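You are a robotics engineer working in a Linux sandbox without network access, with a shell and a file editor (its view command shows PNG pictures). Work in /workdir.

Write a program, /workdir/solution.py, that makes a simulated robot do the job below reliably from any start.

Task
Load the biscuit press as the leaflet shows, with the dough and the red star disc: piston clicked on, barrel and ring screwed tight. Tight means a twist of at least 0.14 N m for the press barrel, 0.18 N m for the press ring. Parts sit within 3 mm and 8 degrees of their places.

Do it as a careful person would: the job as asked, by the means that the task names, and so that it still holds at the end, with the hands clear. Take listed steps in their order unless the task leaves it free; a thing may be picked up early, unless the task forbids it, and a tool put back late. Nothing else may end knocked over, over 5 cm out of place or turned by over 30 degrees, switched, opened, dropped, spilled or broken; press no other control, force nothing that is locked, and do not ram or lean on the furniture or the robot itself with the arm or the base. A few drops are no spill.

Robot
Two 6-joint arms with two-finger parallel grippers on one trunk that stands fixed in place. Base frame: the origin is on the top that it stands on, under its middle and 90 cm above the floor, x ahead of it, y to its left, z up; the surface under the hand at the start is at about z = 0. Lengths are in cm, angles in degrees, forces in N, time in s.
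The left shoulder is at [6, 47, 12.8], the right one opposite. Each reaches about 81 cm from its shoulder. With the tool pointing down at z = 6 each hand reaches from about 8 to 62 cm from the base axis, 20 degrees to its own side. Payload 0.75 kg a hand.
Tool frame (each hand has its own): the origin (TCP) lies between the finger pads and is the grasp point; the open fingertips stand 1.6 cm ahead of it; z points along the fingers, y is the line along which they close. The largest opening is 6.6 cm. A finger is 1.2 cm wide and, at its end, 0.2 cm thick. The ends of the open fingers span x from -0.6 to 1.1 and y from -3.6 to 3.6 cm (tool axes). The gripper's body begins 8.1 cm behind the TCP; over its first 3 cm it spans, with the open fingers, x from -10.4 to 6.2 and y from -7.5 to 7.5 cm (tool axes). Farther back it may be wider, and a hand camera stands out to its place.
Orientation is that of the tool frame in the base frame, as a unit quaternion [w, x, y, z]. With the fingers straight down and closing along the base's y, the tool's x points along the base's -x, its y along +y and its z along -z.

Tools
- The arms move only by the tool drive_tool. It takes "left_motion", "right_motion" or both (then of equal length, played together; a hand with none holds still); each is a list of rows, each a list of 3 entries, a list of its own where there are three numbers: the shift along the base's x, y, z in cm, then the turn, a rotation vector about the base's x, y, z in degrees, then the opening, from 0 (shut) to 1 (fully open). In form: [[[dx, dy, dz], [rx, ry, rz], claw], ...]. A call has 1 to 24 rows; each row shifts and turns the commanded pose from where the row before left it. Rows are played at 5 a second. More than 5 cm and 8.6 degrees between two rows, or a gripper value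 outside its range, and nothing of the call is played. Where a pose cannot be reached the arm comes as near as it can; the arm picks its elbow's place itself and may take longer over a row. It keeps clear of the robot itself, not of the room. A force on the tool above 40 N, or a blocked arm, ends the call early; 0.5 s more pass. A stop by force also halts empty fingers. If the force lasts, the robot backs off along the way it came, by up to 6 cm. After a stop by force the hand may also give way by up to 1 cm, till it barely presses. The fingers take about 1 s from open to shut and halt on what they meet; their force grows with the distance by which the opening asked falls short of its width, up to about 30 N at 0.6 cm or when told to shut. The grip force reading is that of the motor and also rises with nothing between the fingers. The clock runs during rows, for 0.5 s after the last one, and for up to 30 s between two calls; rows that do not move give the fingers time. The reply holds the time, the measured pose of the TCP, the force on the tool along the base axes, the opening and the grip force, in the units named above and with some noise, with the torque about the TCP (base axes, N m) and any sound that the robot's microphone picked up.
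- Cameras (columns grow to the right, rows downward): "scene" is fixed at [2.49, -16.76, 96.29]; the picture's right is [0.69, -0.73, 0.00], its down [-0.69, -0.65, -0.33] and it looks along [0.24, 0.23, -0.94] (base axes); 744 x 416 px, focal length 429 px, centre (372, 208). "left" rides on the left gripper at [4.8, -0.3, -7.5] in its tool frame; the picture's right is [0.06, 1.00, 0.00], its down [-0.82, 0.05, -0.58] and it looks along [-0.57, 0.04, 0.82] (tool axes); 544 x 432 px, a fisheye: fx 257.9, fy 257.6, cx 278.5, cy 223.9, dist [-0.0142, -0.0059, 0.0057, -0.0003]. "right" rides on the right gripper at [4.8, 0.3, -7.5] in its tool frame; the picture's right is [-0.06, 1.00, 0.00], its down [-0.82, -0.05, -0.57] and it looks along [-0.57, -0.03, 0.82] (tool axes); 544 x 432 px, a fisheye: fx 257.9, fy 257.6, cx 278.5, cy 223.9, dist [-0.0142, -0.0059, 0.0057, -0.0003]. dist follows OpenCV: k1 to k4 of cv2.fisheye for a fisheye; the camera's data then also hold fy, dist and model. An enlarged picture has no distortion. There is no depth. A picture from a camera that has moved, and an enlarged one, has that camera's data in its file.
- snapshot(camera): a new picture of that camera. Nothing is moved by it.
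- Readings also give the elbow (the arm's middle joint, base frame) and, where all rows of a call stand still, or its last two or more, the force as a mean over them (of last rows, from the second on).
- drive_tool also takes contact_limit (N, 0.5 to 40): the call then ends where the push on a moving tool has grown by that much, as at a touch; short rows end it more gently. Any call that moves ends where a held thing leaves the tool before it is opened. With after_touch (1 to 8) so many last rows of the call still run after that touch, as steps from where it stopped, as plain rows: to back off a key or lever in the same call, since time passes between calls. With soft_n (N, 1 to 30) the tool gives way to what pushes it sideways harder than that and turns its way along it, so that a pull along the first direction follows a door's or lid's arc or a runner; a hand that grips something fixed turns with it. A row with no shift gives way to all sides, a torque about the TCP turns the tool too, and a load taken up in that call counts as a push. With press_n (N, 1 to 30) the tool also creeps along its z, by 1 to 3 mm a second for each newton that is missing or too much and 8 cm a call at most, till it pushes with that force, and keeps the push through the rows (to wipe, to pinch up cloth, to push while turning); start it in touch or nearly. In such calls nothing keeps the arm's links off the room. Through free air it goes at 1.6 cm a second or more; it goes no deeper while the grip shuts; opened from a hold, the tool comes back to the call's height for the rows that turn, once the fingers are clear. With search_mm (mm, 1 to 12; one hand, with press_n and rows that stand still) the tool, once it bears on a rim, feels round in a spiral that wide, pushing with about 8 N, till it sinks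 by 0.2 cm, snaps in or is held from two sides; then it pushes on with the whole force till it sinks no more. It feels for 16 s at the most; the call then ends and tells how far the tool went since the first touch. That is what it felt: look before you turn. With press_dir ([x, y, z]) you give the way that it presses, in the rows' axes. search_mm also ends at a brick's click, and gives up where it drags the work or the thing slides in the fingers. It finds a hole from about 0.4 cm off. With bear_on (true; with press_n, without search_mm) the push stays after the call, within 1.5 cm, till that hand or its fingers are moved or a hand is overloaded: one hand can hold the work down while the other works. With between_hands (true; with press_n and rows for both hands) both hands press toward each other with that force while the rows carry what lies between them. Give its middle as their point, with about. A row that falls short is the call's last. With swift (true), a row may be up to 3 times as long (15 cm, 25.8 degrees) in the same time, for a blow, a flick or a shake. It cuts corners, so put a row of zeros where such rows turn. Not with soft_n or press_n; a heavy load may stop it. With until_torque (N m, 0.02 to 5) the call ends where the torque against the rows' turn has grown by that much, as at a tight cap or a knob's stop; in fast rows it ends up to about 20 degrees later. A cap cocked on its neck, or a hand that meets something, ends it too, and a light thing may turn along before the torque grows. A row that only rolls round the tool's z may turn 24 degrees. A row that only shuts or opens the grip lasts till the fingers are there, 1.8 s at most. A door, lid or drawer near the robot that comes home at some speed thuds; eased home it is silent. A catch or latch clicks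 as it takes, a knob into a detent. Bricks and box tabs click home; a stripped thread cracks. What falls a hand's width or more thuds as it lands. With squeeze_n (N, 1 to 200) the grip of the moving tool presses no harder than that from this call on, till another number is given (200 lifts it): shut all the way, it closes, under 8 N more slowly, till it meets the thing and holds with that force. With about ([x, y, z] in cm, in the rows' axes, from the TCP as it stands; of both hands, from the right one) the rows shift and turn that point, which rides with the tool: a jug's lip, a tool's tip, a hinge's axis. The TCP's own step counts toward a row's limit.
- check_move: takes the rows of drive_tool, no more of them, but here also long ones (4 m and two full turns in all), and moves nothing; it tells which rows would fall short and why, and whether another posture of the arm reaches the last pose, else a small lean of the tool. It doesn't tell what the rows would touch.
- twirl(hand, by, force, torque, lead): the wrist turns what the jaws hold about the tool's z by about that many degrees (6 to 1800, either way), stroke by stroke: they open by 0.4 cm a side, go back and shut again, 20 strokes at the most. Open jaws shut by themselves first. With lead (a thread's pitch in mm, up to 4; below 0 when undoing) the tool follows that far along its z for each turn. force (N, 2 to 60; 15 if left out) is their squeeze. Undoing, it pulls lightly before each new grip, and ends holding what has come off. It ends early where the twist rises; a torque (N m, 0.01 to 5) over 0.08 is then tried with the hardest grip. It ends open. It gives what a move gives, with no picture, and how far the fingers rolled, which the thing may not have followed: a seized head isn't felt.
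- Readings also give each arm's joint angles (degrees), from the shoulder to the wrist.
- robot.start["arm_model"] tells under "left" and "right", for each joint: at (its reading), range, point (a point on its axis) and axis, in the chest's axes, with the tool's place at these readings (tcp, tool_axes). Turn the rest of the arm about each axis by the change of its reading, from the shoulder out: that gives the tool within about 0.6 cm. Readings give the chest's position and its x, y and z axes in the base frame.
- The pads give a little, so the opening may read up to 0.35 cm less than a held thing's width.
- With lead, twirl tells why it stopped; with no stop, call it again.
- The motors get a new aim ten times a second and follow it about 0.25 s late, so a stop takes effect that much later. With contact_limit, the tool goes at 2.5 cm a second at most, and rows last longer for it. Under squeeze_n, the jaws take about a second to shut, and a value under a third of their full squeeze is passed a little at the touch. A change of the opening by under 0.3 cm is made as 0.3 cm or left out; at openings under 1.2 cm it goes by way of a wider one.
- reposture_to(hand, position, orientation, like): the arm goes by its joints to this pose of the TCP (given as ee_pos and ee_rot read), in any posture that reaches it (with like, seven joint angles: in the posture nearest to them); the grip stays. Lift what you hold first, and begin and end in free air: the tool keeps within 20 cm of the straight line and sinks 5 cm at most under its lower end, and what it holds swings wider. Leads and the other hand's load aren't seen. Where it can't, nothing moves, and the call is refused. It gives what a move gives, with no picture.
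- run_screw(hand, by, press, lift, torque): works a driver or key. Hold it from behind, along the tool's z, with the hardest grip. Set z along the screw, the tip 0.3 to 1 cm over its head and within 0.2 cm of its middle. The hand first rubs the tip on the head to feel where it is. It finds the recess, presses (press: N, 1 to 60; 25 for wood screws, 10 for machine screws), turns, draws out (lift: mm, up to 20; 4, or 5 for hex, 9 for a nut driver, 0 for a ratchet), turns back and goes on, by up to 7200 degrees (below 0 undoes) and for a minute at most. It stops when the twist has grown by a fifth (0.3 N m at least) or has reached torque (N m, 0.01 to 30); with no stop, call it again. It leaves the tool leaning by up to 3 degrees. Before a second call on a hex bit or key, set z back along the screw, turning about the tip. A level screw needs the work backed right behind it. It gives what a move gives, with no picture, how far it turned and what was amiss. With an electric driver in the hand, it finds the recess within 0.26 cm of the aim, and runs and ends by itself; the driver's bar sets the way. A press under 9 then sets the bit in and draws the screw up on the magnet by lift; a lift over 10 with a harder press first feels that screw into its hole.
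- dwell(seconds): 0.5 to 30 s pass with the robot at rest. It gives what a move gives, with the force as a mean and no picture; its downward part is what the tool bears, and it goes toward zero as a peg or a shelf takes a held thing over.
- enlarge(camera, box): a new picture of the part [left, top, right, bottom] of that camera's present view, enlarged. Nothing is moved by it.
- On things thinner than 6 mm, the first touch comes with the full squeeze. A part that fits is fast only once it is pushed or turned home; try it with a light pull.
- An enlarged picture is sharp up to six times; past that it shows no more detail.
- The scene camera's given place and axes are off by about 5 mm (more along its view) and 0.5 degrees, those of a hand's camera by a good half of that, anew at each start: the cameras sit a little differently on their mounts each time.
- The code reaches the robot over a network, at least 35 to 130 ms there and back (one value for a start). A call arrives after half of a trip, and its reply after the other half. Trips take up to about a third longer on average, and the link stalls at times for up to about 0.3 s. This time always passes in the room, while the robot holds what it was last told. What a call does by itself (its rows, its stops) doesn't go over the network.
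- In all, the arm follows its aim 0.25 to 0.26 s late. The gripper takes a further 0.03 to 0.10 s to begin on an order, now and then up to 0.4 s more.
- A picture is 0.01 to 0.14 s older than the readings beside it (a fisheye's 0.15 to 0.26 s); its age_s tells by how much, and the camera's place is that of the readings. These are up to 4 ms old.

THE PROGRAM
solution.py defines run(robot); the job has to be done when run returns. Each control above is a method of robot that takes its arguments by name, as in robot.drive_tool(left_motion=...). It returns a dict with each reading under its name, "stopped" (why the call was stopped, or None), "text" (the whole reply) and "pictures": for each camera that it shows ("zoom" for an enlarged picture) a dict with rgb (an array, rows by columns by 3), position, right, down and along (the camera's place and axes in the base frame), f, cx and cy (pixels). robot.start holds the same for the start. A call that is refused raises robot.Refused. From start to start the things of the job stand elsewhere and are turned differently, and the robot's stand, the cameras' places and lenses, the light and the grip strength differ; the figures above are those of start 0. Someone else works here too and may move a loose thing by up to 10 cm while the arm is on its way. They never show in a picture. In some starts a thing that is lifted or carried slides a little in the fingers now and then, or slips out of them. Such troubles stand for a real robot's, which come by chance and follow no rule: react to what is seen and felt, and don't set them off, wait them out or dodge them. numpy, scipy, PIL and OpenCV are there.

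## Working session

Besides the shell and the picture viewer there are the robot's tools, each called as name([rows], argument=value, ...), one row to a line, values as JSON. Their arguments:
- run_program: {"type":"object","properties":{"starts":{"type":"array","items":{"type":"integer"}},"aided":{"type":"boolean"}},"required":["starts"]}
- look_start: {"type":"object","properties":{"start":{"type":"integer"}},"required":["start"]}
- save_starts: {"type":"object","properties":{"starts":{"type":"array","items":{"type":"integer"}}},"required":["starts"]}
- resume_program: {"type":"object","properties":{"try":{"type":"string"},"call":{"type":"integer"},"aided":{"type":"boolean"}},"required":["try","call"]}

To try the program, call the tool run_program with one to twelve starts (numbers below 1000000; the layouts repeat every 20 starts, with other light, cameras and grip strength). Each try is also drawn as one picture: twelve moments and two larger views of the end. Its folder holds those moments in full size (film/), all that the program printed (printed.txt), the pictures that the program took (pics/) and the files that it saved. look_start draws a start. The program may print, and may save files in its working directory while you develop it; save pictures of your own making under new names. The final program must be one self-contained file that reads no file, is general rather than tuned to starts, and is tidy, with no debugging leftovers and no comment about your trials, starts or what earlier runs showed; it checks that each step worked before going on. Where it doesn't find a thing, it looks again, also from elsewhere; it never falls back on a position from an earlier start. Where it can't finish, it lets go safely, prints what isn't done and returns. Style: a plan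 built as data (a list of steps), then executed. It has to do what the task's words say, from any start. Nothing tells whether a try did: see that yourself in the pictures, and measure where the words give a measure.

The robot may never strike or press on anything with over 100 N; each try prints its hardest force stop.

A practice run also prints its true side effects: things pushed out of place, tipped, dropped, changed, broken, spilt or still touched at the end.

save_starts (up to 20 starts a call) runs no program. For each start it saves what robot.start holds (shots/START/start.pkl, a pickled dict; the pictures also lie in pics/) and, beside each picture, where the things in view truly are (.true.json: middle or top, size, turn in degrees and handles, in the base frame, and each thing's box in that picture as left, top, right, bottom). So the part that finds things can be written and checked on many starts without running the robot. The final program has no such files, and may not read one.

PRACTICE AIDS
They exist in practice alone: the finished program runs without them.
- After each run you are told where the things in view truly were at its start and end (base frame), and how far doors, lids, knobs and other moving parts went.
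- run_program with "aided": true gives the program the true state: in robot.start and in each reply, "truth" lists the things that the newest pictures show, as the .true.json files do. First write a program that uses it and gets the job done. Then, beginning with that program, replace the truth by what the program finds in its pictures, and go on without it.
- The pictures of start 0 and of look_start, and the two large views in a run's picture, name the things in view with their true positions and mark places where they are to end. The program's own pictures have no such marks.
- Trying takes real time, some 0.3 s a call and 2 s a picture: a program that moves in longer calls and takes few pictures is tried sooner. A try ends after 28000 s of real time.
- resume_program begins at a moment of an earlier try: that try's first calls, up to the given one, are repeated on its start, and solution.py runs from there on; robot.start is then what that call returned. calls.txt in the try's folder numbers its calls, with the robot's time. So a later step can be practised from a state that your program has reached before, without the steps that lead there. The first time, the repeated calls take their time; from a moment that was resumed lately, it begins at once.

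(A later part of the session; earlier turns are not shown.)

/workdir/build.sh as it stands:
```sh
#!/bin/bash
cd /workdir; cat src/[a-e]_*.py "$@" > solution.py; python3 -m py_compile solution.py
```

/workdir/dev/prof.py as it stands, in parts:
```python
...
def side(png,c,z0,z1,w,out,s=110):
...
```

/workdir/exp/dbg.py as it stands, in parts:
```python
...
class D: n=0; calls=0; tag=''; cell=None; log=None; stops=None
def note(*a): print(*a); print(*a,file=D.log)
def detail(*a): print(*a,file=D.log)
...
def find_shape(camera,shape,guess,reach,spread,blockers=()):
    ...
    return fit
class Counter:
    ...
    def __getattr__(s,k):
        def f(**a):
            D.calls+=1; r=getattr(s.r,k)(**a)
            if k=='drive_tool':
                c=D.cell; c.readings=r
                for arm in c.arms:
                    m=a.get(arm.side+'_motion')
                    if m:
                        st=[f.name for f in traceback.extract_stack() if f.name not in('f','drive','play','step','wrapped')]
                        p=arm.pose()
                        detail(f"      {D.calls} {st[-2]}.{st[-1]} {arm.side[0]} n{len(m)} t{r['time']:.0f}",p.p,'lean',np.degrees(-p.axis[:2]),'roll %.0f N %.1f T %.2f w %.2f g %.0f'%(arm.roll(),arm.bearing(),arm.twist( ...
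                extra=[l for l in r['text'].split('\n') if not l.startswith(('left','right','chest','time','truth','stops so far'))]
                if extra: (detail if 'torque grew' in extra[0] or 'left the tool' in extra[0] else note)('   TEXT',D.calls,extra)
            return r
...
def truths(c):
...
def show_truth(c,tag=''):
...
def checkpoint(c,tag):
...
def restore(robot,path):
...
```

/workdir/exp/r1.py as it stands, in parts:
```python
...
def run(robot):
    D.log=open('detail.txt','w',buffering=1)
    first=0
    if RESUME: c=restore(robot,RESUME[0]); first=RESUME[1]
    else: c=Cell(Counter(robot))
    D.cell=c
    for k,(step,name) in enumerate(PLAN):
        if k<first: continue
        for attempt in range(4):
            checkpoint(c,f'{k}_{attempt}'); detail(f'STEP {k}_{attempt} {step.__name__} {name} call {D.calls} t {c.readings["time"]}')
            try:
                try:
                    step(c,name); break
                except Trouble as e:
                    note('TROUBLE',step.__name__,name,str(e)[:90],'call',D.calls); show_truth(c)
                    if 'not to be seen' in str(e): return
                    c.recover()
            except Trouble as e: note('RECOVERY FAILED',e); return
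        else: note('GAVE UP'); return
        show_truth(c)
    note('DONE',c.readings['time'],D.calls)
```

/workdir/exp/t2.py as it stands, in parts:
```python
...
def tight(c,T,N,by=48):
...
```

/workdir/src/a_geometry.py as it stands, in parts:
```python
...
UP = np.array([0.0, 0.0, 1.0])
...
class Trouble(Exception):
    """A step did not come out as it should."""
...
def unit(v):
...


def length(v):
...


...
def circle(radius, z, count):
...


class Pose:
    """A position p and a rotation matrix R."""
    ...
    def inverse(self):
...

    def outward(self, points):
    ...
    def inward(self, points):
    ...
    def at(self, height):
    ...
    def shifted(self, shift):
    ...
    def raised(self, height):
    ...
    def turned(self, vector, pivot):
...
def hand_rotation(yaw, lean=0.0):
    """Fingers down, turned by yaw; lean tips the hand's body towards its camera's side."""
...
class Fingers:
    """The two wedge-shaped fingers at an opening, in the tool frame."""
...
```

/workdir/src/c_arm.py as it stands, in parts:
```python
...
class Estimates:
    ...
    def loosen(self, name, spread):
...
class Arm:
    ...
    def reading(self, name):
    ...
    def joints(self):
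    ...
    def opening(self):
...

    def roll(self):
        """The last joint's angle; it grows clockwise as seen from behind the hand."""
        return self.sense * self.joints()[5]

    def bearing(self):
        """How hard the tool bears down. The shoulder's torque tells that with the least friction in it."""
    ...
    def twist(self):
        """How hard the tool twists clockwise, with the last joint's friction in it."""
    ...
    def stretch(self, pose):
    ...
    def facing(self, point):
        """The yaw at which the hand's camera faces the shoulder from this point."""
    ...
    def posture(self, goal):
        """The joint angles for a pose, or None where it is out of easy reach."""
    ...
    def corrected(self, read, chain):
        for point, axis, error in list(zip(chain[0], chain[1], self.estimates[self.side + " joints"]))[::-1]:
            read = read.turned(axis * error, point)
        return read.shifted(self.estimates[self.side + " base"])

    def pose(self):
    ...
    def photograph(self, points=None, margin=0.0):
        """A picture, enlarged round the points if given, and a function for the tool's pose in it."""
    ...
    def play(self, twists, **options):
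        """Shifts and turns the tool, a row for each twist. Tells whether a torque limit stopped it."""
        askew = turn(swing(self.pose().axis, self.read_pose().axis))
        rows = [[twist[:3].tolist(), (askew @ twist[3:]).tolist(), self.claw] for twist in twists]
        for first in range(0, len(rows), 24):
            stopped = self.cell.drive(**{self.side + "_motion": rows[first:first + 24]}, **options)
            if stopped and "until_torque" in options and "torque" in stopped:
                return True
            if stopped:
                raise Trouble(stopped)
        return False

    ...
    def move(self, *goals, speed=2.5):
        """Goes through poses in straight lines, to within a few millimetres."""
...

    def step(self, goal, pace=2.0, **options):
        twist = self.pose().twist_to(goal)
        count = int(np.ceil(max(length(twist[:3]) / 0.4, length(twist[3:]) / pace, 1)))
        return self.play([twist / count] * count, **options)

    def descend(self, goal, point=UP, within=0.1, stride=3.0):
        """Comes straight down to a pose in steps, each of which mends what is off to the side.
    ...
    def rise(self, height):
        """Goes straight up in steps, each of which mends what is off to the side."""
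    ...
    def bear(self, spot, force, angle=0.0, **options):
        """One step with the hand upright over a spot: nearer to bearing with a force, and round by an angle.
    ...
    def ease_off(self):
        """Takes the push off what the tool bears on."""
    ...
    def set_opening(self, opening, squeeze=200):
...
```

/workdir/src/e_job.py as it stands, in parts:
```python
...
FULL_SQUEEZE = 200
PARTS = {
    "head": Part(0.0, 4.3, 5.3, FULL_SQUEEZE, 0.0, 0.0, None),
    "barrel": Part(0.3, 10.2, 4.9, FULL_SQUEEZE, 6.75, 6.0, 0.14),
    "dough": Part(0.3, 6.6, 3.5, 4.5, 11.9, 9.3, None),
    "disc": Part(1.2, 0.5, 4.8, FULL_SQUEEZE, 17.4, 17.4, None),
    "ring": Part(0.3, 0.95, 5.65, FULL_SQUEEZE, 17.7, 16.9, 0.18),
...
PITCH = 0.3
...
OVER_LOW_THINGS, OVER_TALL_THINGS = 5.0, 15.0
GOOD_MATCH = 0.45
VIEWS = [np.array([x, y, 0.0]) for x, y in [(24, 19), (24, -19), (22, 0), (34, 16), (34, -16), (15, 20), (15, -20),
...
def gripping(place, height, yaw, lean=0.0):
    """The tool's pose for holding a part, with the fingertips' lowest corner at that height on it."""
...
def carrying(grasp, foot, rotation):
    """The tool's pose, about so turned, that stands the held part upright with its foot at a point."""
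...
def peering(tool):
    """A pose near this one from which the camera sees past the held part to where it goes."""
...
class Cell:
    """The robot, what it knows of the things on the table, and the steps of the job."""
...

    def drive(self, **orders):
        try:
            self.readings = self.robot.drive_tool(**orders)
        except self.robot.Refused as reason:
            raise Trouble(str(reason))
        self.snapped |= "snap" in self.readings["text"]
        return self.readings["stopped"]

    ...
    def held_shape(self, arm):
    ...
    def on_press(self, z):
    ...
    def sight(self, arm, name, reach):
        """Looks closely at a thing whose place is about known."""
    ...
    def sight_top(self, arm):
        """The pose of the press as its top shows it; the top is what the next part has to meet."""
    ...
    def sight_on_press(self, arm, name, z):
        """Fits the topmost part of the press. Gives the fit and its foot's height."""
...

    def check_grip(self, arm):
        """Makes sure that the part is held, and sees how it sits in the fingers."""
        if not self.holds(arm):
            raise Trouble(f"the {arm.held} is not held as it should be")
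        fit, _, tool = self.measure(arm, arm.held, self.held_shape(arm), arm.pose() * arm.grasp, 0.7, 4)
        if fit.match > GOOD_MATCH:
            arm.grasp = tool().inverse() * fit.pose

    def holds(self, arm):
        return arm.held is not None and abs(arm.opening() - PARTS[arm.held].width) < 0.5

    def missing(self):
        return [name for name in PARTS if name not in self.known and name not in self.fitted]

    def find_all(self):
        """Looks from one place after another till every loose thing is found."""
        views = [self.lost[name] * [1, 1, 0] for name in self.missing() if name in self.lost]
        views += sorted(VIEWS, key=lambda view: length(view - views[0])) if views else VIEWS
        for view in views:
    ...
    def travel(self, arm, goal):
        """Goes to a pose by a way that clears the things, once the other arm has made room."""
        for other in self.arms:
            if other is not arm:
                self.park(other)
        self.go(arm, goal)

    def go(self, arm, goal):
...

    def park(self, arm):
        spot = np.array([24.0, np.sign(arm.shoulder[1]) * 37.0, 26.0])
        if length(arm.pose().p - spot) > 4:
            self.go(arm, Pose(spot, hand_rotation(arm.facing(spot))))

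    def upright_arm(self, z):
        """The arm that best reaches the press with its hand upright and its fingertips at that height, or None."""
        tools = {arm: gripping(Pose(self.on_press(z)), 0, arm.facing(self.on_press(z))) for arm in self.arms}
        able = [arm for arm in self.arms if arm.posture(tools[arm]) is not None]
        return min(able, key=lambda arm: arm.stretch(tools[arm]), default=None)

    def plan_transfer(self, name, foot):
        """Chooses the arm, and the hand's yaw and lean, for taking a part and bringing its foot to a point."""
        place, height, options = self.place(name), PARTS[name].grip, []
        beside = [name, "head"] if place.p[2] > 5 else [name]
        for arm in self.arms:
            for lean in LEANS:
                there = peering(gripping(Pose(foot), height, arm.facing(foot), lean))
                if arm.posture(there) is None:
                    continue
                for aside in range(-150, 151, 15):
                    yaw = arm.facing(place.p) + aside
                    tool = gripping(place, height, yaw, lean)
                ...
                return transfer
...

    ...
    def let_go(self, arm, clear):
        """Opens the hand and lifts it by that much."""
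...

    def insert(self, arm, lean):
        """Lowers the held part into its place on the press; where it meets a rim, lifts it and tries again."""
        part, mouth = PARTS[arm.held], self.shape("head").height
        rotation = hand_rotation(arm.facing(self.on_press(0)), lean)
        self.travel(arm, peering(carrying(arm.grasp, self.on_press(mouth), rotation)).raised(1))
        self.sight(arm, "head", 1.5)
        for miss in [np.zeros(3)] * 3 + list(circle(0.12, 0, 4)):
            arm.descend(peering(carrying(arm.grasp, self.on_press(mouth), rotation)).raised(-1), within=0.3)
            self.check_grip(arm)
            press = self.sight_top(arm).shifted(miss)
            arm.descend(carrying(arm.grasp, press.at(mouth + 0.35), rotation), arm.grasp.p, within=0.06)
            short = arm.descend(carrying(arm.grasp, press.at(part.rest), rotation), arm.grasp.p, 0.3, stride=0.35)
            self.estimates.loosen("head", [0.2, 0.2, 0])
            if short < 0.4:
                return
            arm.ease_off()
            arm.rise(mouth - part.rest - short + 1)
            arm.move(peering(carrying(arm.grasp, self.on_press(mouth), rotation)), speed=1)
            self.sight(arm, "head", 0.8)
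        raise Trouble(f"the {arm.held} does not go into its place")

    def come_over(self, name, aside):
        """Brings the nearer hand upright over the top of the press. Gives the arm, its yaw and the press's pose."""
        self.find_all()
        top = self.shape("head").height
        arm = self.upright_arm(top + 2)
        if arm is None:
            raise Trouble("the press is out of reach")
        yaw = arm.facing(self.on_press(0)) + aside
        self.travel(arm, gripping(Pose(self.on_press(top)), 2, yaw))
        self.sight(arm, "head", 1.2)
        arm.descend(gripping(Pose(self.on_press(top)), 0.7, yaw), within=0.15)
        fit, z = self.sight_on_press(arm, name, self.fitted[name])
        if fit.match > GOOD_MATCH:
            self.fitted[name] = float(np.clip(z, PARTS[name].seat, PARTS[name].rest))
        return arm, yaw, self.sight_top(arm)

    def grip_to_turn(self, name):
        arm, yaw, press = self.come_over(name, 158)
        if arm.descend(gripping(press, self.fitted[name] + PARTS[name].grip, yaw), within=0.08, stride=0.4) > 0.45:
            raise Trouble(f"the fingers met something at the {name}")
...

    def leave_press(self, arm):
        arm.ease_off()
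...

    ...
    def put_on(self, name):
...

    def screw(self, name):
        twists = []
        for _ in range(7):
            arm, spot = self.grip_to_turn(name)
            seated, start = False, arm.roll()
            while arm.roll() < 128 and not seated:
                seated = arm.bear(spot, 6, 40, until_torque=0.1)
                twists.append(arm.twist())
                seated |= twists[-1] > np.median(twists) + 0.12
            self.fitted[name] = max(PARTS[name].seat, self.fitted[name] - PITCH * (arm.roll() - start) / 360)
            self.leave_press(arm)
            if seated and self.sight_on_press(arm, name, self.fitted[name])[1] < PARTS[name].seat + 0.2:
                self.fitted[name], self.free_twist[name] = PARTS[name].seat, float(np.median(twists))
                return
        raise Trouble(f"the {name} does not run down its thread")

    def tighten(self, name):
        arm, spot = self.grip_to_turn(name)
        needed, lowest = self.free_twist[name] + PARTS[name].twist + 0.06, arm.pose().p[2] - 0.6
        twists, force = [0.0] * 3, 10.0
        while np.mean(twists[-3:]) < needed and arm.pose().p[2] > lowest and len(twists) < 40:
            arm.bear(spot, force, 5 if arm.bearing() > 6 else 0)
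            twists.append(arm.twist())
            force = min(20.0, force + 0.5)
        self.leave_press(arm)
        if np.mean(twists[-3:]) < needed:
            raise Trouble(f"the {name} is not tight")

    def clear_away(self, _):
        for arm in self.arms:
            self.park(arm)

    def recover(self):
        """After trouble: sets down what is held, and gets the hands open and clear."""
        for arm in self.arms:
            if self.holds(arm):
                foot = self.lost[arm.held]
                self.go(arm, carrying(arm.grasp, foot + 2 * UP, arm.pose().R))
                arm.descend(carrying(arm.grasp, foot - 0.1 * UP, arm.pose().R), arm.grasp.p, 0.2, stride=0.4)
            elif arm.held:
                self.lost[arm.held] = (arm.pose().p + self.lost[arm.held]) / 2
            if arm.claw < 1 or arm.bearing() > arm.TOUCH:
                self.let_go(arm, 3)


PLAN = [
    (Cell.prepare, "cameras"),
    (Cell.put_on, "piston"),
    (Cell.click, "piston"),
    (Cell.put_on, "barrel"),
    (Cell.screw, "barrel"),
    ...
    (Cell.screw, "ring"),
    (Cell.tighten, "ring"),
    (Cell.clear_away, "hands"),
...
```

resume_program(try="018_start3", call=682, aided=true)

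```text
start 3: the program ran to its end; ended at 958 s after 244 calls; force stops 0; side effects: none; picture: runs/020_start3/film.png
truly, at the start (base frame, cm): biscuit press head middle [18.4, 0.6, 4.4], turned 19.0 degrees; dough roll middle [29.5, -13.9, 4.3], turned -43.0 degrees; star disc middle [21.0, -13.2, 1.9], turned -90.0 degrees; press piston middle [25.0, 18.0, 1.3], turned 3.0 degrees; press barrel middle [30.8, 24.8, 6.4], turned -82.0 degrees; press ring middle [18.6, 29.4, 1.3], turned -65.0 degrees; press parts tray middle [25.9, 24.1, 0.6], turned -82.0 degrees; press disc tray middle [26.0, -18.0, 0.7], turned -90.0 degrees; bar disc middle [31.0, -22.8, 1.9], turned -90.0 degrees; flower disc middle [21.0, -22.8, 1.9], turned -90.0 degrees; biscuit press leaflet middle [60.3, 11.2, 13.3], turned -89.0 degrees
truly, at the end (base frame, cm): biscuit press head middle [19.6, 1.1, 4.4], turned -8.0 degrees; dough roll middle [19.5, 1.3, 13.2], turned -93.0 degrees; star disc middle [19.6, 1.1, 17.9], turned -131.0 degrees; press barrel middle [19.6, 1.2, 12.0], turned 52.0 degrees; press ring middle [19.6, 1.2, 17.8], turned -118.0 degrees; flower disc middle [21.0, -22.8, 1.9], turned -90.0 degrees; press disc tray middle [26.0, -18.0, 0.7], turned -90.0 degrees; bar disc middle [31.0, -22.8, 1.9], turned -90.0 degrees; press parts tray middle [25.8, 24.3, 0.6], turned -82.0 degrees; biscuit press leaflet middle [60.3, 11.2, 13.3], turned -89.0 degrees; chopping board middle [60.0, -32.0, 0.7], turned 90.0 degrees
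start head 6.0 [19.7, 1.7] b-h 46.0 r-b 191.0
-0:-0.23 -2:-0.28 -3:-0.33 -4:-0.34 -6:-0.32 -7:-0.30 -10:-0.15 -12:-0.12 -13:-0.11 -15:-0.09 -16:-0.12 -18:-0.05 N 20 dz -0.10
  ramp head 8.0 [19.5, 1.6] b-h 51.0 r-b 202.0
tight 0.22 True roll 16 N 0 dz -0.40 T -0.06
  tight head 8.0 [19.5, 1.6] b-h 49.0 r-b 192.0
-0:-0.04 -2:-0.12 -3:-0.14 -5:-0.14 -6:-0.07 -8:-0.11 -9:-0.09 -11:-0.04 -13:-0.10 -14:-0.09 -15:-0.05 -17:-0.08 -18:-0.08 -20:-0.06 N 21 dz -0.14
  ramp head 8.0 [19.4, 1.4] b-h 49.0 r-b 210.0
0:0.06 2:0.06 4:0.03 5:0.03 7:0.08 8:0.03 10:0.03 12:0.07 13:0.06 14:0.12 16:0.11 17:0.08 18:0.13 20:0.17 21:0.24 22:0.27 23:0.32 25:0.32 26:0.33 28:0.33 N 19 dz -0.10
  ramp head 5.0 [19.6, 1.3] b-h 46.0 r-b 188.0
tight 0.28 True roll 20 N 1 dz -0.43 T -0.18
  tight head -10.0 [19.7, 1.2] b-h 47.0 r-b 187.0
-0:-0.24 -1:-0.29 -2:-0.34 -4:-0.29 -6:-0.29 -7:-0.35 -8:-0.30 -10:-0.35 -11:-0.32 -13:-0.29 -15:-0.28 -16:-0.27 -18:-0.25 -19:-0.25 N 18 dz -0.18
  ramp head -8.0 [19.6, 1.1] b-h 60.0 r-b 190.0
```

```bash
cd /workdir
cat > exp/t3.py <<'E'
RESUME=('/workdir/runs/018_start3/ck_6_0.pkl',6)
def yaws(c,tag):
    T=truths(c); h,b,r=(T[n]['yaw'] for n in('head','barrel','ring')); note(tag,'head',h,T['head']['centre'][:2],'b-h',(b-h)%360,'r-b',(r-b)%360,T['ring']['foot_top_z'])
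def grab(c,name,N):
    arm,yaw,press=c.come_over(name,40)
    arm.descend(gripping(press,c.fitted[name]+{'ring':1.3,'barrel':10.8}[name],yaw),within=0.08,stride=0.4); arm.set_opening(0); c.estimates.loosen('head',[.5,.5,0])
    for k in range(12):
        if arm.bearing()>N-2: break
        arm.bear(press.p,N)
    return arm,press.p
def ramp(c,name,step,n,N=20):
    arm,spot=grab(c,name,N); r0=arm.roll(); z0=arm.pose().p[2]; out=[]
    for k in range(n):
        arm.bear(spot,N,step); out.append('%.0f:%.0f'%(arm.roll()-r0,100*arm.twist()))
    note(name,' '.join(out),'N %.0f dz %.2f'%(arm.bearing(),arm.pose().p[2]-z0)); c.leave_press(arm); yaws(c,'  ramp')
def run(robot):
    D.log=open('detail.txt','w',buffering=1)
    c=restore(robot,RESUME[0]); D.cell=c
    for a in c.arms: a.sag=np.zeros(2)
    yaws(c,'start')
    ramp(c,'barrel',-3,22)
    ramp(c,'barrel',3,24,N=0)
    ramp(c,'barrel',3,14)
    ramp(c,'barrel',-3,8,N=0)
    ramp(c,'barrel',3,14)
    c.put_on('ring'); yaws(c,'ring on')
    c.screw('ring'); yaws(c,'screwed')
    ramp(c,'ring',2,18)
    ramp(c,'ring',-2,22)
E
./build.sh exp/dbg.py exp/t3.py; grep "^STEP 6_0" runs/018_start3/detail.txt
```

```text
STEP 6_0 put_on dough call 362 t 408.8
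```

resume_program(try="018_start3", call=362, aided=true)

```text
start 3: the program ran to its end; ended at 864 s after 473 calls; force stops 0; side effects: none; picture: runs/021_start3/film.png
truly, at the start (base frame, cm): biscuit press head middle [18.4, 0.6, 4.4], turned 19.0 degrees; dough roll middle [29.5, -13.9, 4.3], turned -43.0 degrees; star disc middle [21.0, -13.2, 1.9], turned -90.0 degrees; press piston middle [25.0, 18.0, 1.3], turned 3.0 degrees; press barrel middle [30.8, 24.8, 6.4], turned -82.0 degrees; press ring middle [18.6, 29.4, 1.3], turned -65.0 degrees; press parts tray middle [25.9, 24.1, 0.6], turned -82.0 degrees; press disc tray middle [26.0, -18.0, 0.7], turned -90.0 degrees; bar disc middle [31.0, -22.8, 1.9], turned -90.0 degrees; flower disc middle [21.0, -22.8, 1.9], turned -90.0 degrees; biscuit press leaflet middle [60.3, 11.2, 13.3], turned -89.0 degrees
truly, at the end (base frame, cm): biscuit press head middle [20.0, 0.4, 4.4], turned -33.0 degrees; dough roll middle [29.5, -13.9, 4.3], turned -43.0 degrees; star disc middle [21.0, -13.2, 1.9], turned -90.0 degrees; press piston middle [20.0, 0.4, 8.4], turned -112.0 degrees; press barrel middle [20.0, 0.4, 12.0], turned 14.0 degrees; press ring middle [20.0, 0.4, 17.9], turned 69.0 degrees; flower disc middle [21.0, -22.8, 1.9], turned -90.0 degrees; press disc tray middle [26.0, -18.0, 0.7], turned -90.0 degrees; bar disc middle [31.0, -22.8, 1.9], turned -90.0 degrees; press parts tray middle [25.8, 24.2, 0.6], turned -82.0 degrees; biscuit press leaflet middle [60.3, 11.2, 13.3], turned -89.0 degrees; chopping board middle [60.0, -32.0, 0.7], turned 90.0 degrees
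start head 62.0 [19.5, 1.0] b-h 47.0 r-b 186.0 [0.4, 2.2]
barrel -2:-27 -5:-25 -8:-34 -10:-29 -13:-26 -17:-23 -20:-20 -23:-20 -26:-18 -30:-12 -33:-8 -35:-7 -38:-9 -41:-8 -44:-9 -48:-11 -50:-9 -53:-10 -56:-6 -59:-11 -62:-6 -65:-8 N 19 dz -1.52
  ramp head 68.0 [19.6, 0.7] b-h 110.0 r-b 117.0 [0.4, 2.2]
barrel 3:3 6:2 9:2 12:0 15:3 18:0 21:0 24:4 27:5 30:6 33:4 36:8 39:4 42:6 45:4 48:4 51:4 54:8 57:3 60:3 62:3 66:7 69:5 72:3 N -0 dz -0.05
  ramp head 35.0 [19.7, 0.8] b-h 72.0 r-b 188.0 [0.4, 2.2]
barrel 2:2 5:10 8:8 10:14 13:16 16:19 19:21 21:27 24:29 27:30 30:33 33:32 36:35 39:33 N 18 dz -0.49
  ramp head 27.0 [19.7, 0.7] b-h 47.0 r-b 221.0 [0.4, 2.2]
barrel -2:-17 -5:-11 -9:-5 -12:-4 -15:0 -18:4 -21:-3 -24:-4 N -3 dz 0.02
  ramp head 51.0 [19.6, 0.6] b-h 46.0 r-b 198.0 [0.4, 2.2]
barrel 2:34 5:23 8:22 11:25 15:-8 17:11 19:34 22:40 24:39 28:34 31:31 34:24 37:26 40:29 N 13 dz -3.21
  ramp head 28.0 [19.4, 0.6] b-h 46.0 r-b 221.0 [0.4, 2.2]
ring on head 28.0 [19.3, 0.6] b-h 46.0 r-b 201.0 [17.7, 19.5]
screwed head -22.0 [20.1, 0.7] b-h 46.0 r-b 30.0 [16.9, 18.7]
ring 0:24 2:28 4:29 6:28 8:28 10:28 12:34 13:38 15:36 17:39 20:36 22:34 24:21 27:13 29:15 30:33 31:38 33:34 N 19 dz -1.17
  ramp head -34.0 [20.0, 0.5] b-h 47.0 r-b 21.0 [16.9, 18.7]
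ring -0:-31 -3:-25 -4:-31 -7:-15 -9:-22 -10:-31 -12:-38 -14:-36 -16:-33 -18:-22 -20:-30 -23:-27 -25:-22 -27:-21 -29:-17 -31:-20 -34:-16 -36:-5 -38:-4 -40:-13 -42:-7 -44:-10 N 18 dz -0.59
  ramp head -33.0 [20.0, 0.4] b-h 47.0 r-b 55.0 [17.0, 18.8]
```

```bash
cd /workdir
python3 - <<'E'
p='src/c_arm.py'; s=open(p).read()
s=s.replace('''    def step(self, goal, pace=2.0''','''    def bend_wrist(self, goal, bend):
        """Goes by the joints to a pose in free air, with the wrist bent down (above 0) or up."""
        x, y, z, w = Rotation.from_matrix(goal.R).as_quat()
        like = list(self.reading("joint angles"))
        like[4:] = 0.0, bend, 0.0
        self.cell.order("reposture_to", hand=self.side, position=goal.p.tolist(), orientation=[w, x, y, z], like=like)

    def step(self, goal, pace=2.0''')
s=s.replace('stopped = self.cell.drive(**{self.side + "_motion": rows[first:first + 24]}, **options)','stopped = self.cell.order("drive_tool", **{self.side + "_motion": rows[first:first + 24]}, **options)')
s=s.replace('''    def roll(self):''','''    def bent_up(self):
        return self.joints()[4] < 0

    def roll(self):''')
open(p,'w').write(s)
p='src/e_job.py'; s=open(p).read()
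s=s.replace('''    def drive(self, **orders):
        try:
            self.readings = self.robot.drive_tool(**orders)''','''    def order(self, control, **arguments):
        try:
            self.readings = getattr(self.robot, control)(**arguments)''')
s=s.replace("            if other is not arm:\n","            if other is not arm and not other.bent_up():\n")
s=s.replace('''    def park(self, arm):
        spot = np.array([24.0, np.sign(arm.shoulder[1]) * 37.0, 26.0])
        if length(arm.pose().p - spot) > 4:
            self.go(arm, Pose(spot, hand_rotation(arm.facing(spot))))
''','''    def park(self, arm):
        spot = np.array([24.0, np.sign(arm.shoulder[1]) * 37.0, 26.0])
        goal = Pose(spot, hand_rotation(arm.facing(spot)))
        if arm.bent_up():
            back = self.from_the_side(arm, 9)
            arm.move(back, back.raised(14), speed=1.5)
            arm.bend_wrist(goal, 90)
        elif length(arm.pose().p - spot) > 4:
            self.go(arm, goal)
''')
s=s.replace('''    def leave_press(self, arm):''','''    def from_the_side(self, arm, back):
        """The pose of a level hand that is so far from holding the barrel."""
        foot = self.on_press(0)
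        return gripping(Pose(foot), 10.5, arm.facing(foot), 86) * Pose([0, 0, 0.6 - back])

    def steady(self, arm):
        """Takes hold of the barrel from the side."""
        for each in self.arms:
            self.park(each)
        arm.bend_wrist(self.from_the_side(arm, 9).raised(14), -60)
        arm.move(self.from_the_side(arm, 9))
        for reach, way in ((2.0, (7, 5.5, 4.5)), (0.8, (3.5, 2.5, 1.5, 0.7, 0, 0))):
            self.sight(arm, "head", reach)
            for back in way:
                arm.step(self.from_the_side(arm, back))
        arm.set_opening(0)
        self.estimates.loosen("head", [0.3, 0.3, 0])
        if abs(arm.opening() - PARTS["barrel"].width) > 0.3:
            raise Trouble("the barrel is not held as it should be")

    def leave_press(self, arm):''')
open(p,'w').write(s)
p='exp/dbg.py'; s=open(p).read()
s=s.replace("not in('f','drive','play','step','wrapped')","not in('f','order','play','step','wrapped')")
s=s.replace("            return r\n        return f","            if k=='reposture_to': detail('      reposture',D.calls,r[a['hand']+'_joint angles'],r[a['hand']+'_ee_pos'],r['stopped'])\n            return r\n        return f")
open(p,'w').write(s)
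E
cat > exp/t4.py <<'E'
RESUME=('/workdir/runs/018_start3/ck_10_0.pkl',10)
def yaws(c,tag):
    T=truths(c); h,b,r,d=(T[n]['yaw'] for n in('head','barrel','ring','disc')); note(tag,'head',h,T['head']['centre'][:2],'b',b,'b-h',(b-h)%360,'r-b',(r-b)%360,'d-b',(d-b)%360,T['ring']['foot_top_z'])
def ramp(c,arm,spot,step,n,N=None,lim=0.6):
    r0=arm.roll(); z0=arm.pose().p[2]; out=[]
    for k in range(n):
        if N is None: arm.play([np.r_[0,0,0,step*unit(np.r_[arm.sag,-1])]])
        else: arm.bear(spot,N,step)
        out.append('%.0f:%.0f'%(arm.roll()-r0,100*arm.twist()))
        if k%4==3: T=truths(c); out.append('[%d]'%((T['ring']['yaw']-T['barrel']['yaw'])%360))
        if abs(arm.twist())>lim: break
    note(' '.join(out),'N %.0f dz %.2f w %.2f'%(arm.bearing(),arm.pose().p[2]-z0,arm.opening())); yaws(c,'  ramp')
def run(robot):
    D.log=open('detail.txt','w',buffering=1)
    c=restore(robot,RESUME[0]); D.cell=c
    for a in c.arms: a.sag=np.zeros(2)
    yaws(c,'start')
    holder=c.arms[1]
    c.steady(holder); yaws(c,'held')
    arm,yaw,press=c.come_over('ring',60)
    arm.descend(gripping(press,c.fitted['ring']+0.7,yaw),within=0.08,stride=0.4); arm.set_opening(0)
    checkpoint(c,'held'); note('call',D.calls)
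    ramp(c,arm,press.p,-2,16)
    ramp(c,arm,press.p,2,40)
    ramp(c,arm,press.p,-2,28)
    c.leave_press(arm); holder.set_opening(6.6); c.park(holder); yaws(c,'end')
E
./build.sh exp/dbg.py exp/t4.py
```

```text
(no output)
```

resume_program(try="018_start3", call=682, aided=true)

```text
start 3: the program ran to its end; ended at 868 s after 171 calls; force stops 0; side effects: none; picture: runs/022_start3/film.png
truly, at the start (base frame, cm): biscuit press head middle [18.4, 0.6, 4.4], turned 19.0 degrees; dough roll middle [29.5, -13.9, 4.3], turned -43.0 degrees; star disc middle [21.0, -13.2, 1.9], turned -90.0 degrees; press piston middle [25.0, 18.0, 1.3], turned 3.0 degrees; press barrel middle [30.8, 24.8, 6.4], turned -82.0 degrees; press ring middle [18.6, 29.4, 1.3], turned -65.0 degrees; press parts tray middle [25.9, 24.1, 0.6], turned -82.0 degrees; press disc tray middle [26.0, -18.0, 0.7], turned -90.0 degrees; bar disc middle [31.0, -22.8, 1.9], turned -90.0 degrees; flower disc middle [21.0, -22.8, 1.9], turned -90.0 degrees; biscuit press leaflet middle [60.3, 11.2, 13.3], turned -89.0 degrees
truly, at the end (base frame, cm): biscuit press head middle [19.3, 2.2, 4.4], turned -5.0 degrees; dough roll middle [19.2, 2.3, 13.2], turned -90.0 degrees; star disc middle [19.3, 2.1, 17.9], turned -144.0 degrees; press barrel middle [19.3, 2.2, 12.0], turned 41.0 degrees; press ring middle [19.3, 2.2, 17.9], turned -81.0 degrees; flower disc middle [21.0, -22.8, 1.9], turned -90.0 degrees; bar disc middle [31.0, -22.8, 1.9], turned -90.0 degrees; press disc tray middle [26.0, -18.0, 0.7], turned -90.0 degrees; press parts tray middle [25.8, 24.3, 0.6], turned -82.0 degrees; biscuit press leaflet middle [60.3, 11.2, 13.3], turned -89.0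 degrees; chopping board middle [60.0, -32.0, 0.7], turned 90.0 degrees
start head 6.0 [19.7, 1.7] b 52.0 b-h 46.0 r-b 191.0 d-b 176.0 [16.9, 18.7]
held head 6.0 [19.7, 1.7] b 52.0 b-h 46.0 r-b 191.0 d-b 176.0 [16.9, 18.7]
call 714
-0:-30 -3:-21 -6:-9 -8:-8 [199] -10:-5 -12:-7 -14:-8 -16:-6 [207] -18:-3 -20:-6 -22:-7 -24:-4 [214] -26:-10 -28:-2 -30:-8 -32:-8 [222] N -2 dz 0.07 w 5.62
  ramp head 6.0 [19.5, 1.9] b 53.0 b-h 47.0 r-b 222.0 d-b 175.0 [17.0, 18.8]
1:9 3:7 5:6 7:6 [214] 9:8 11:6 13:10 15:9 [208] 17:6 19:9 21:7 24:9 [199] 25:12 27:11 29:22 30:29 [193] 32:36 33:44 35:40 37:45 [190] 40:38 42:28 44:33 45:51 [190] 46:64 N -2 dz -0.01 w 5.62
  ramp head -6.0 [20.1, 2.0] b 40.0 b-h 46.0 r-b 190.0 d-b 175.0 [16.9, 18.8]
0:35 0:0 -0:-35 -2:-40 [191] -5:-20 -8:-4 -10:-8 -12:-7 [200] -14:-2 -16:-7 -18:-5 -20:-2 [208] -22:-1 -24:-7 -26:-6 -28:-2 [216] -30:-5 -32:-10 -34:-11 -36:-5 [224] -39:-7 -40:-3 -43:-7 -44:-5 [232] -46:-5 -48:-6 -51:-3 -52:-8 [240] N -1 dz 0.10 w 5.62
  ramp head -6.0 [19.7, 2.3] b 41.0 b-h 47.0 r-b 240.0 d-b 175.0 [17.0, 19.0]
end head -5.0 [19.3, 2.2] b 41.0 b-h 46.0 r-b 238.0 d-b 175.0 [17.0, 18.8]
```

```bash
cd /workdir
python3 - <<'E'
p='src/e_job.py'; s=open(p).read()
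old=s[s.index('    def screw(self'):s.index('    def clear_away')]
new='''    def screw(self, name):
        """Runs a part down its thread. The hand bears on it, so that the table's friction holds the press."""
        part, twists = PARTS[name], []
        for _ in range(7):
            arm, spot = self.grip_to_turn(name)
            seated, left = False, self.fitted[name] - part.seat
            while arm.roll() < 128 and not seated:
                stopped = arm.bear(spot, 6 if left > 0.12 else 10, 40, until_torque=0.1)
                twists.append(arm.twist())
                left -= PITCH * 40 / 360
                seated = stopped or twists[-1] > np.median(twists) + 0.12 or left < -0.15
            self.fitted[name] = part.seat + max(left, 0.0)
            self.leave_press(arm)
            if seated and self.sight_on_press(arm, name, self.fitted[name])[1] < part.seat + 0.2:
                self.fitted[name], self.free_twist[name] = part.seat, float(np.clip(np.median(twists), 0.03, 0.12))
                return
        raise Trouble(f"the {name} does not run down its thread")

    def tighten(self, name, most=22.0, angle=4.0):
        """Turns on in small steps till the twist is well over what counts as tight.

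        It bears down with that force at most, and less where the pads begin to slide down the part.
        """
        part = PARTS[name]
        arm, spot = self.grip_to_turn(name)
        lowest = arm.pose().p[2] - min(2.5, part.grip - 0.4)
        twists, force, best = [0.0] * 3, min(most, 15.0), 0.0
        while best < 1.8 * part.twist and arm.pose().p[2] > lowest and len(twists) < 50:
            height = arm.pose().p[2]
            arm.bear(spot, force, angle if arm.bearing() > force - 7 else 0)
            twists.append(arm.twist() - self.free_twist[name])
            force = min(most, force + (1.0 if arm.pose().p[2] > height - 0.12 else -1.5))
            best = max(best, np.mean(twists[-3:]))
        self.leave_press(arm)
        if best < part.twist + 0.06:
            raise Trouble(f"the {name} is not tight")

    def hold_and_tighten(self, name):
        self.find_all()
        holder = next(arm for arm in self.arms if arm is not self.upright_arm())
        self.steady(holder)
        self.tighten(name, most=7.0, angle=2.0)
        holder.set_opening(holder.WIDEST)
        self.park(holder)

'''
s=s.replace(old,new)
s=s.replace('(Cell.tighten, "ring")','(Cell.hold_and_tighten, "ring")')
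old=s[s.index('    def upright_arm'):s.index('    def plan_transfer')]
new='''    def upright_arm(self):
        """The arm that best reaches over the press with its hand upright."""
        top = Pose(self.on_press(self.shape("head").height))
        tools = {arm: gripping(top, 2, arm.facing(top.p)) for arm in self.arms if not arm.bent_up()}
        arm = min(tools, key=lambda arm: arm.stretch(tools[arm]))
        if arm.posture(tools[arm]) is None:
            raise Trouble("the press is out of reach")
        return arm

'''
s=s.replace(old,new)
s=s.replace('''        top = self.shape("head").height
        arm = self.upright_arm(top + 2)
        if arm is None:
            raise Trouble("the press is out of reach")
''','''        top, arm = self.shape("head").height, self.upright_arm()
''')
s=s.replace('''            back = self.from_the_side(arm, 9)
''','''            back = arm.pose() * Pose([0, 0, -7])
''')
old=s[s.index('    def check_grip'):s.index('    def holds')]
new='''    def check_grip(self, arm):
        """Makes sure that the part is held, and tells whether it was seen how it sits in the fingers."""
        if not self.holds(arm):
            raise Trouble(f"the {arm.held} is not held as it should be")
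        shape, hand = self.held_shape(arm), arm.pose()
        camera, tool = arm.photograph((hand * arm.grasp).outward(shape.corners), 1.5)
        blockers, fits = self.blockers(arm, tool(), but=[arm.held]), []
        for pivot in (0, 10, -10, 20, -20, 32, -32):
            guess = tool() * arm.grasp.turned([0, pivot, 0], Fingers.TIP * UP)
            fits.append(find_shape(camera, shape, guess, 1.0, [0.7, 0.7, 0.5, 4, 4, 1], blockers))
            if fits[0].match > CLEAR_MATCH:
                break
        best = max(fits, key=lambda fit: fit.match + 0.05 * (fit is fits[0]))
        if best.match > GOOD_MATCH:
            arm.grasp = tool().inverse() * best.pose
        return best.match > GOOD_MATCH

'''
s=s.replace(old,new)
s=s.replace("GOOD_MATCH = 0.45","GOOD_MATCH, CLEAR_MATCH = 0.45, 0.62")
old=s[s.index('    def insert'):s.index('    def come_over')]
new='''    def insert(self, arm, lean):
        """Lowers the held part into its place on the press; where it meets a rim, lifts it and tries again."""
        mouth = self.shape("head").height
        rotation = hand_rotation(arm.facing(self.on_press(0)), lean)

        def outlook():
            return peering(carrying(arm.grasp, self.on_press(mouth), rotation))

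        self.travel(arm, outlook().raised(1))
        self.sight(arm, "head", 1.5)
        for miss in [np.zeros(3)] * 3 + list(circle(0.12, 0, 4)):
            arm.descend(outlook().raised(-1), within=0.3)
            self.check_grip(arm)
            entered = self.enter(arm, self.sight_top(arm).shifted(miss), rotation)
            self.estimates.loosen("head", [0.2, 0.2, 0])
            if entered:
                return
            arm.ease_off()
            arm.rise(mouth + 1 - (arm.pose() * arm.grasp).p[2])
            self.check_grip(arm)
            arm.move(outlook(), speed=1)
            self.sight(arm, "head", 0.8)
        raise Trouble(f"the {arm.held} does not go into its place")

    def enter(self, arm, press, rotation):
        """Tells whether the held part went all the way down. A soft grip hides a touch, so it is watched too."""
        part, mouth = PARTS[arm.held], self.shape("head").height

        def lower(z, within, stride):
            return arm.descend(carrying(arm.grasp, press.at(z), rotation), arm.grasp.p, within, stride) < 0.4

        lower(mouth + 0.35, 0.06, 3.0)
        if part.squeeze < FULL_SQUEEZE:
            if not (lower(mouth - 0.9, 0.2, 0.35) and self.check_grip(arm)):
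                return False
            foot = press.inward((arm.pose() * arm.grasp).p)
            if length(foot[:2]) > 0.6 or foot[2] > mouth - 0.4:
                return False
        return lower(part.rest, 0.3, 0.35)

'''
s=s.replace(old,new)
s=s.replace('''            if arm.claw < 1 or arm.bearing() > arm.TOUCH:
                self.let_go(arm, 3)
''','''            if not arm.bent_up() and (arm.claw < 1 or arm.bearing() > arm.TOUCH):
                self.let_go(arm, 3)
        for arm in self.arms:
            if arm.bent_up():
                arm.set_opening(arm.WIDEST)
                self.park(arm)
''')
open(p,'w').write(s)
p='exp/r1.py'; s=open(p).read()
s=s.replace("        show_truth(c)\n","        show_truth(c)\n")
open(p,'w').write(s)
E
cat >> exp/dbg.py <<'E'
_tighten=Cell.tighten
def tighten(self,name,**k):
    pos=D.log.tell()
    try: _tighten(self,name,**k)
    finally:
        import re
        L=open('detail.txt').read()[pos:].split('\n'); R=[re.search(r'N (\S+) T (\S+)',l) for l in L if 'tighten.bear' in l]
        if R: note('   tighten',name,'free %.2f n %d'%(self.free_twist[name],len(R)),'N',R[-1][1],'T',*[r[2] for r in R[-5:]])
Cell.tighten=tighten
PLAN[:]=[(getattr(Cell,p[0].__name__),)+tuple(p[1:]) for p in PLAN]
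E
./build.sh exp/dbg.py exp/r1.py
```

```text
(no output)
```

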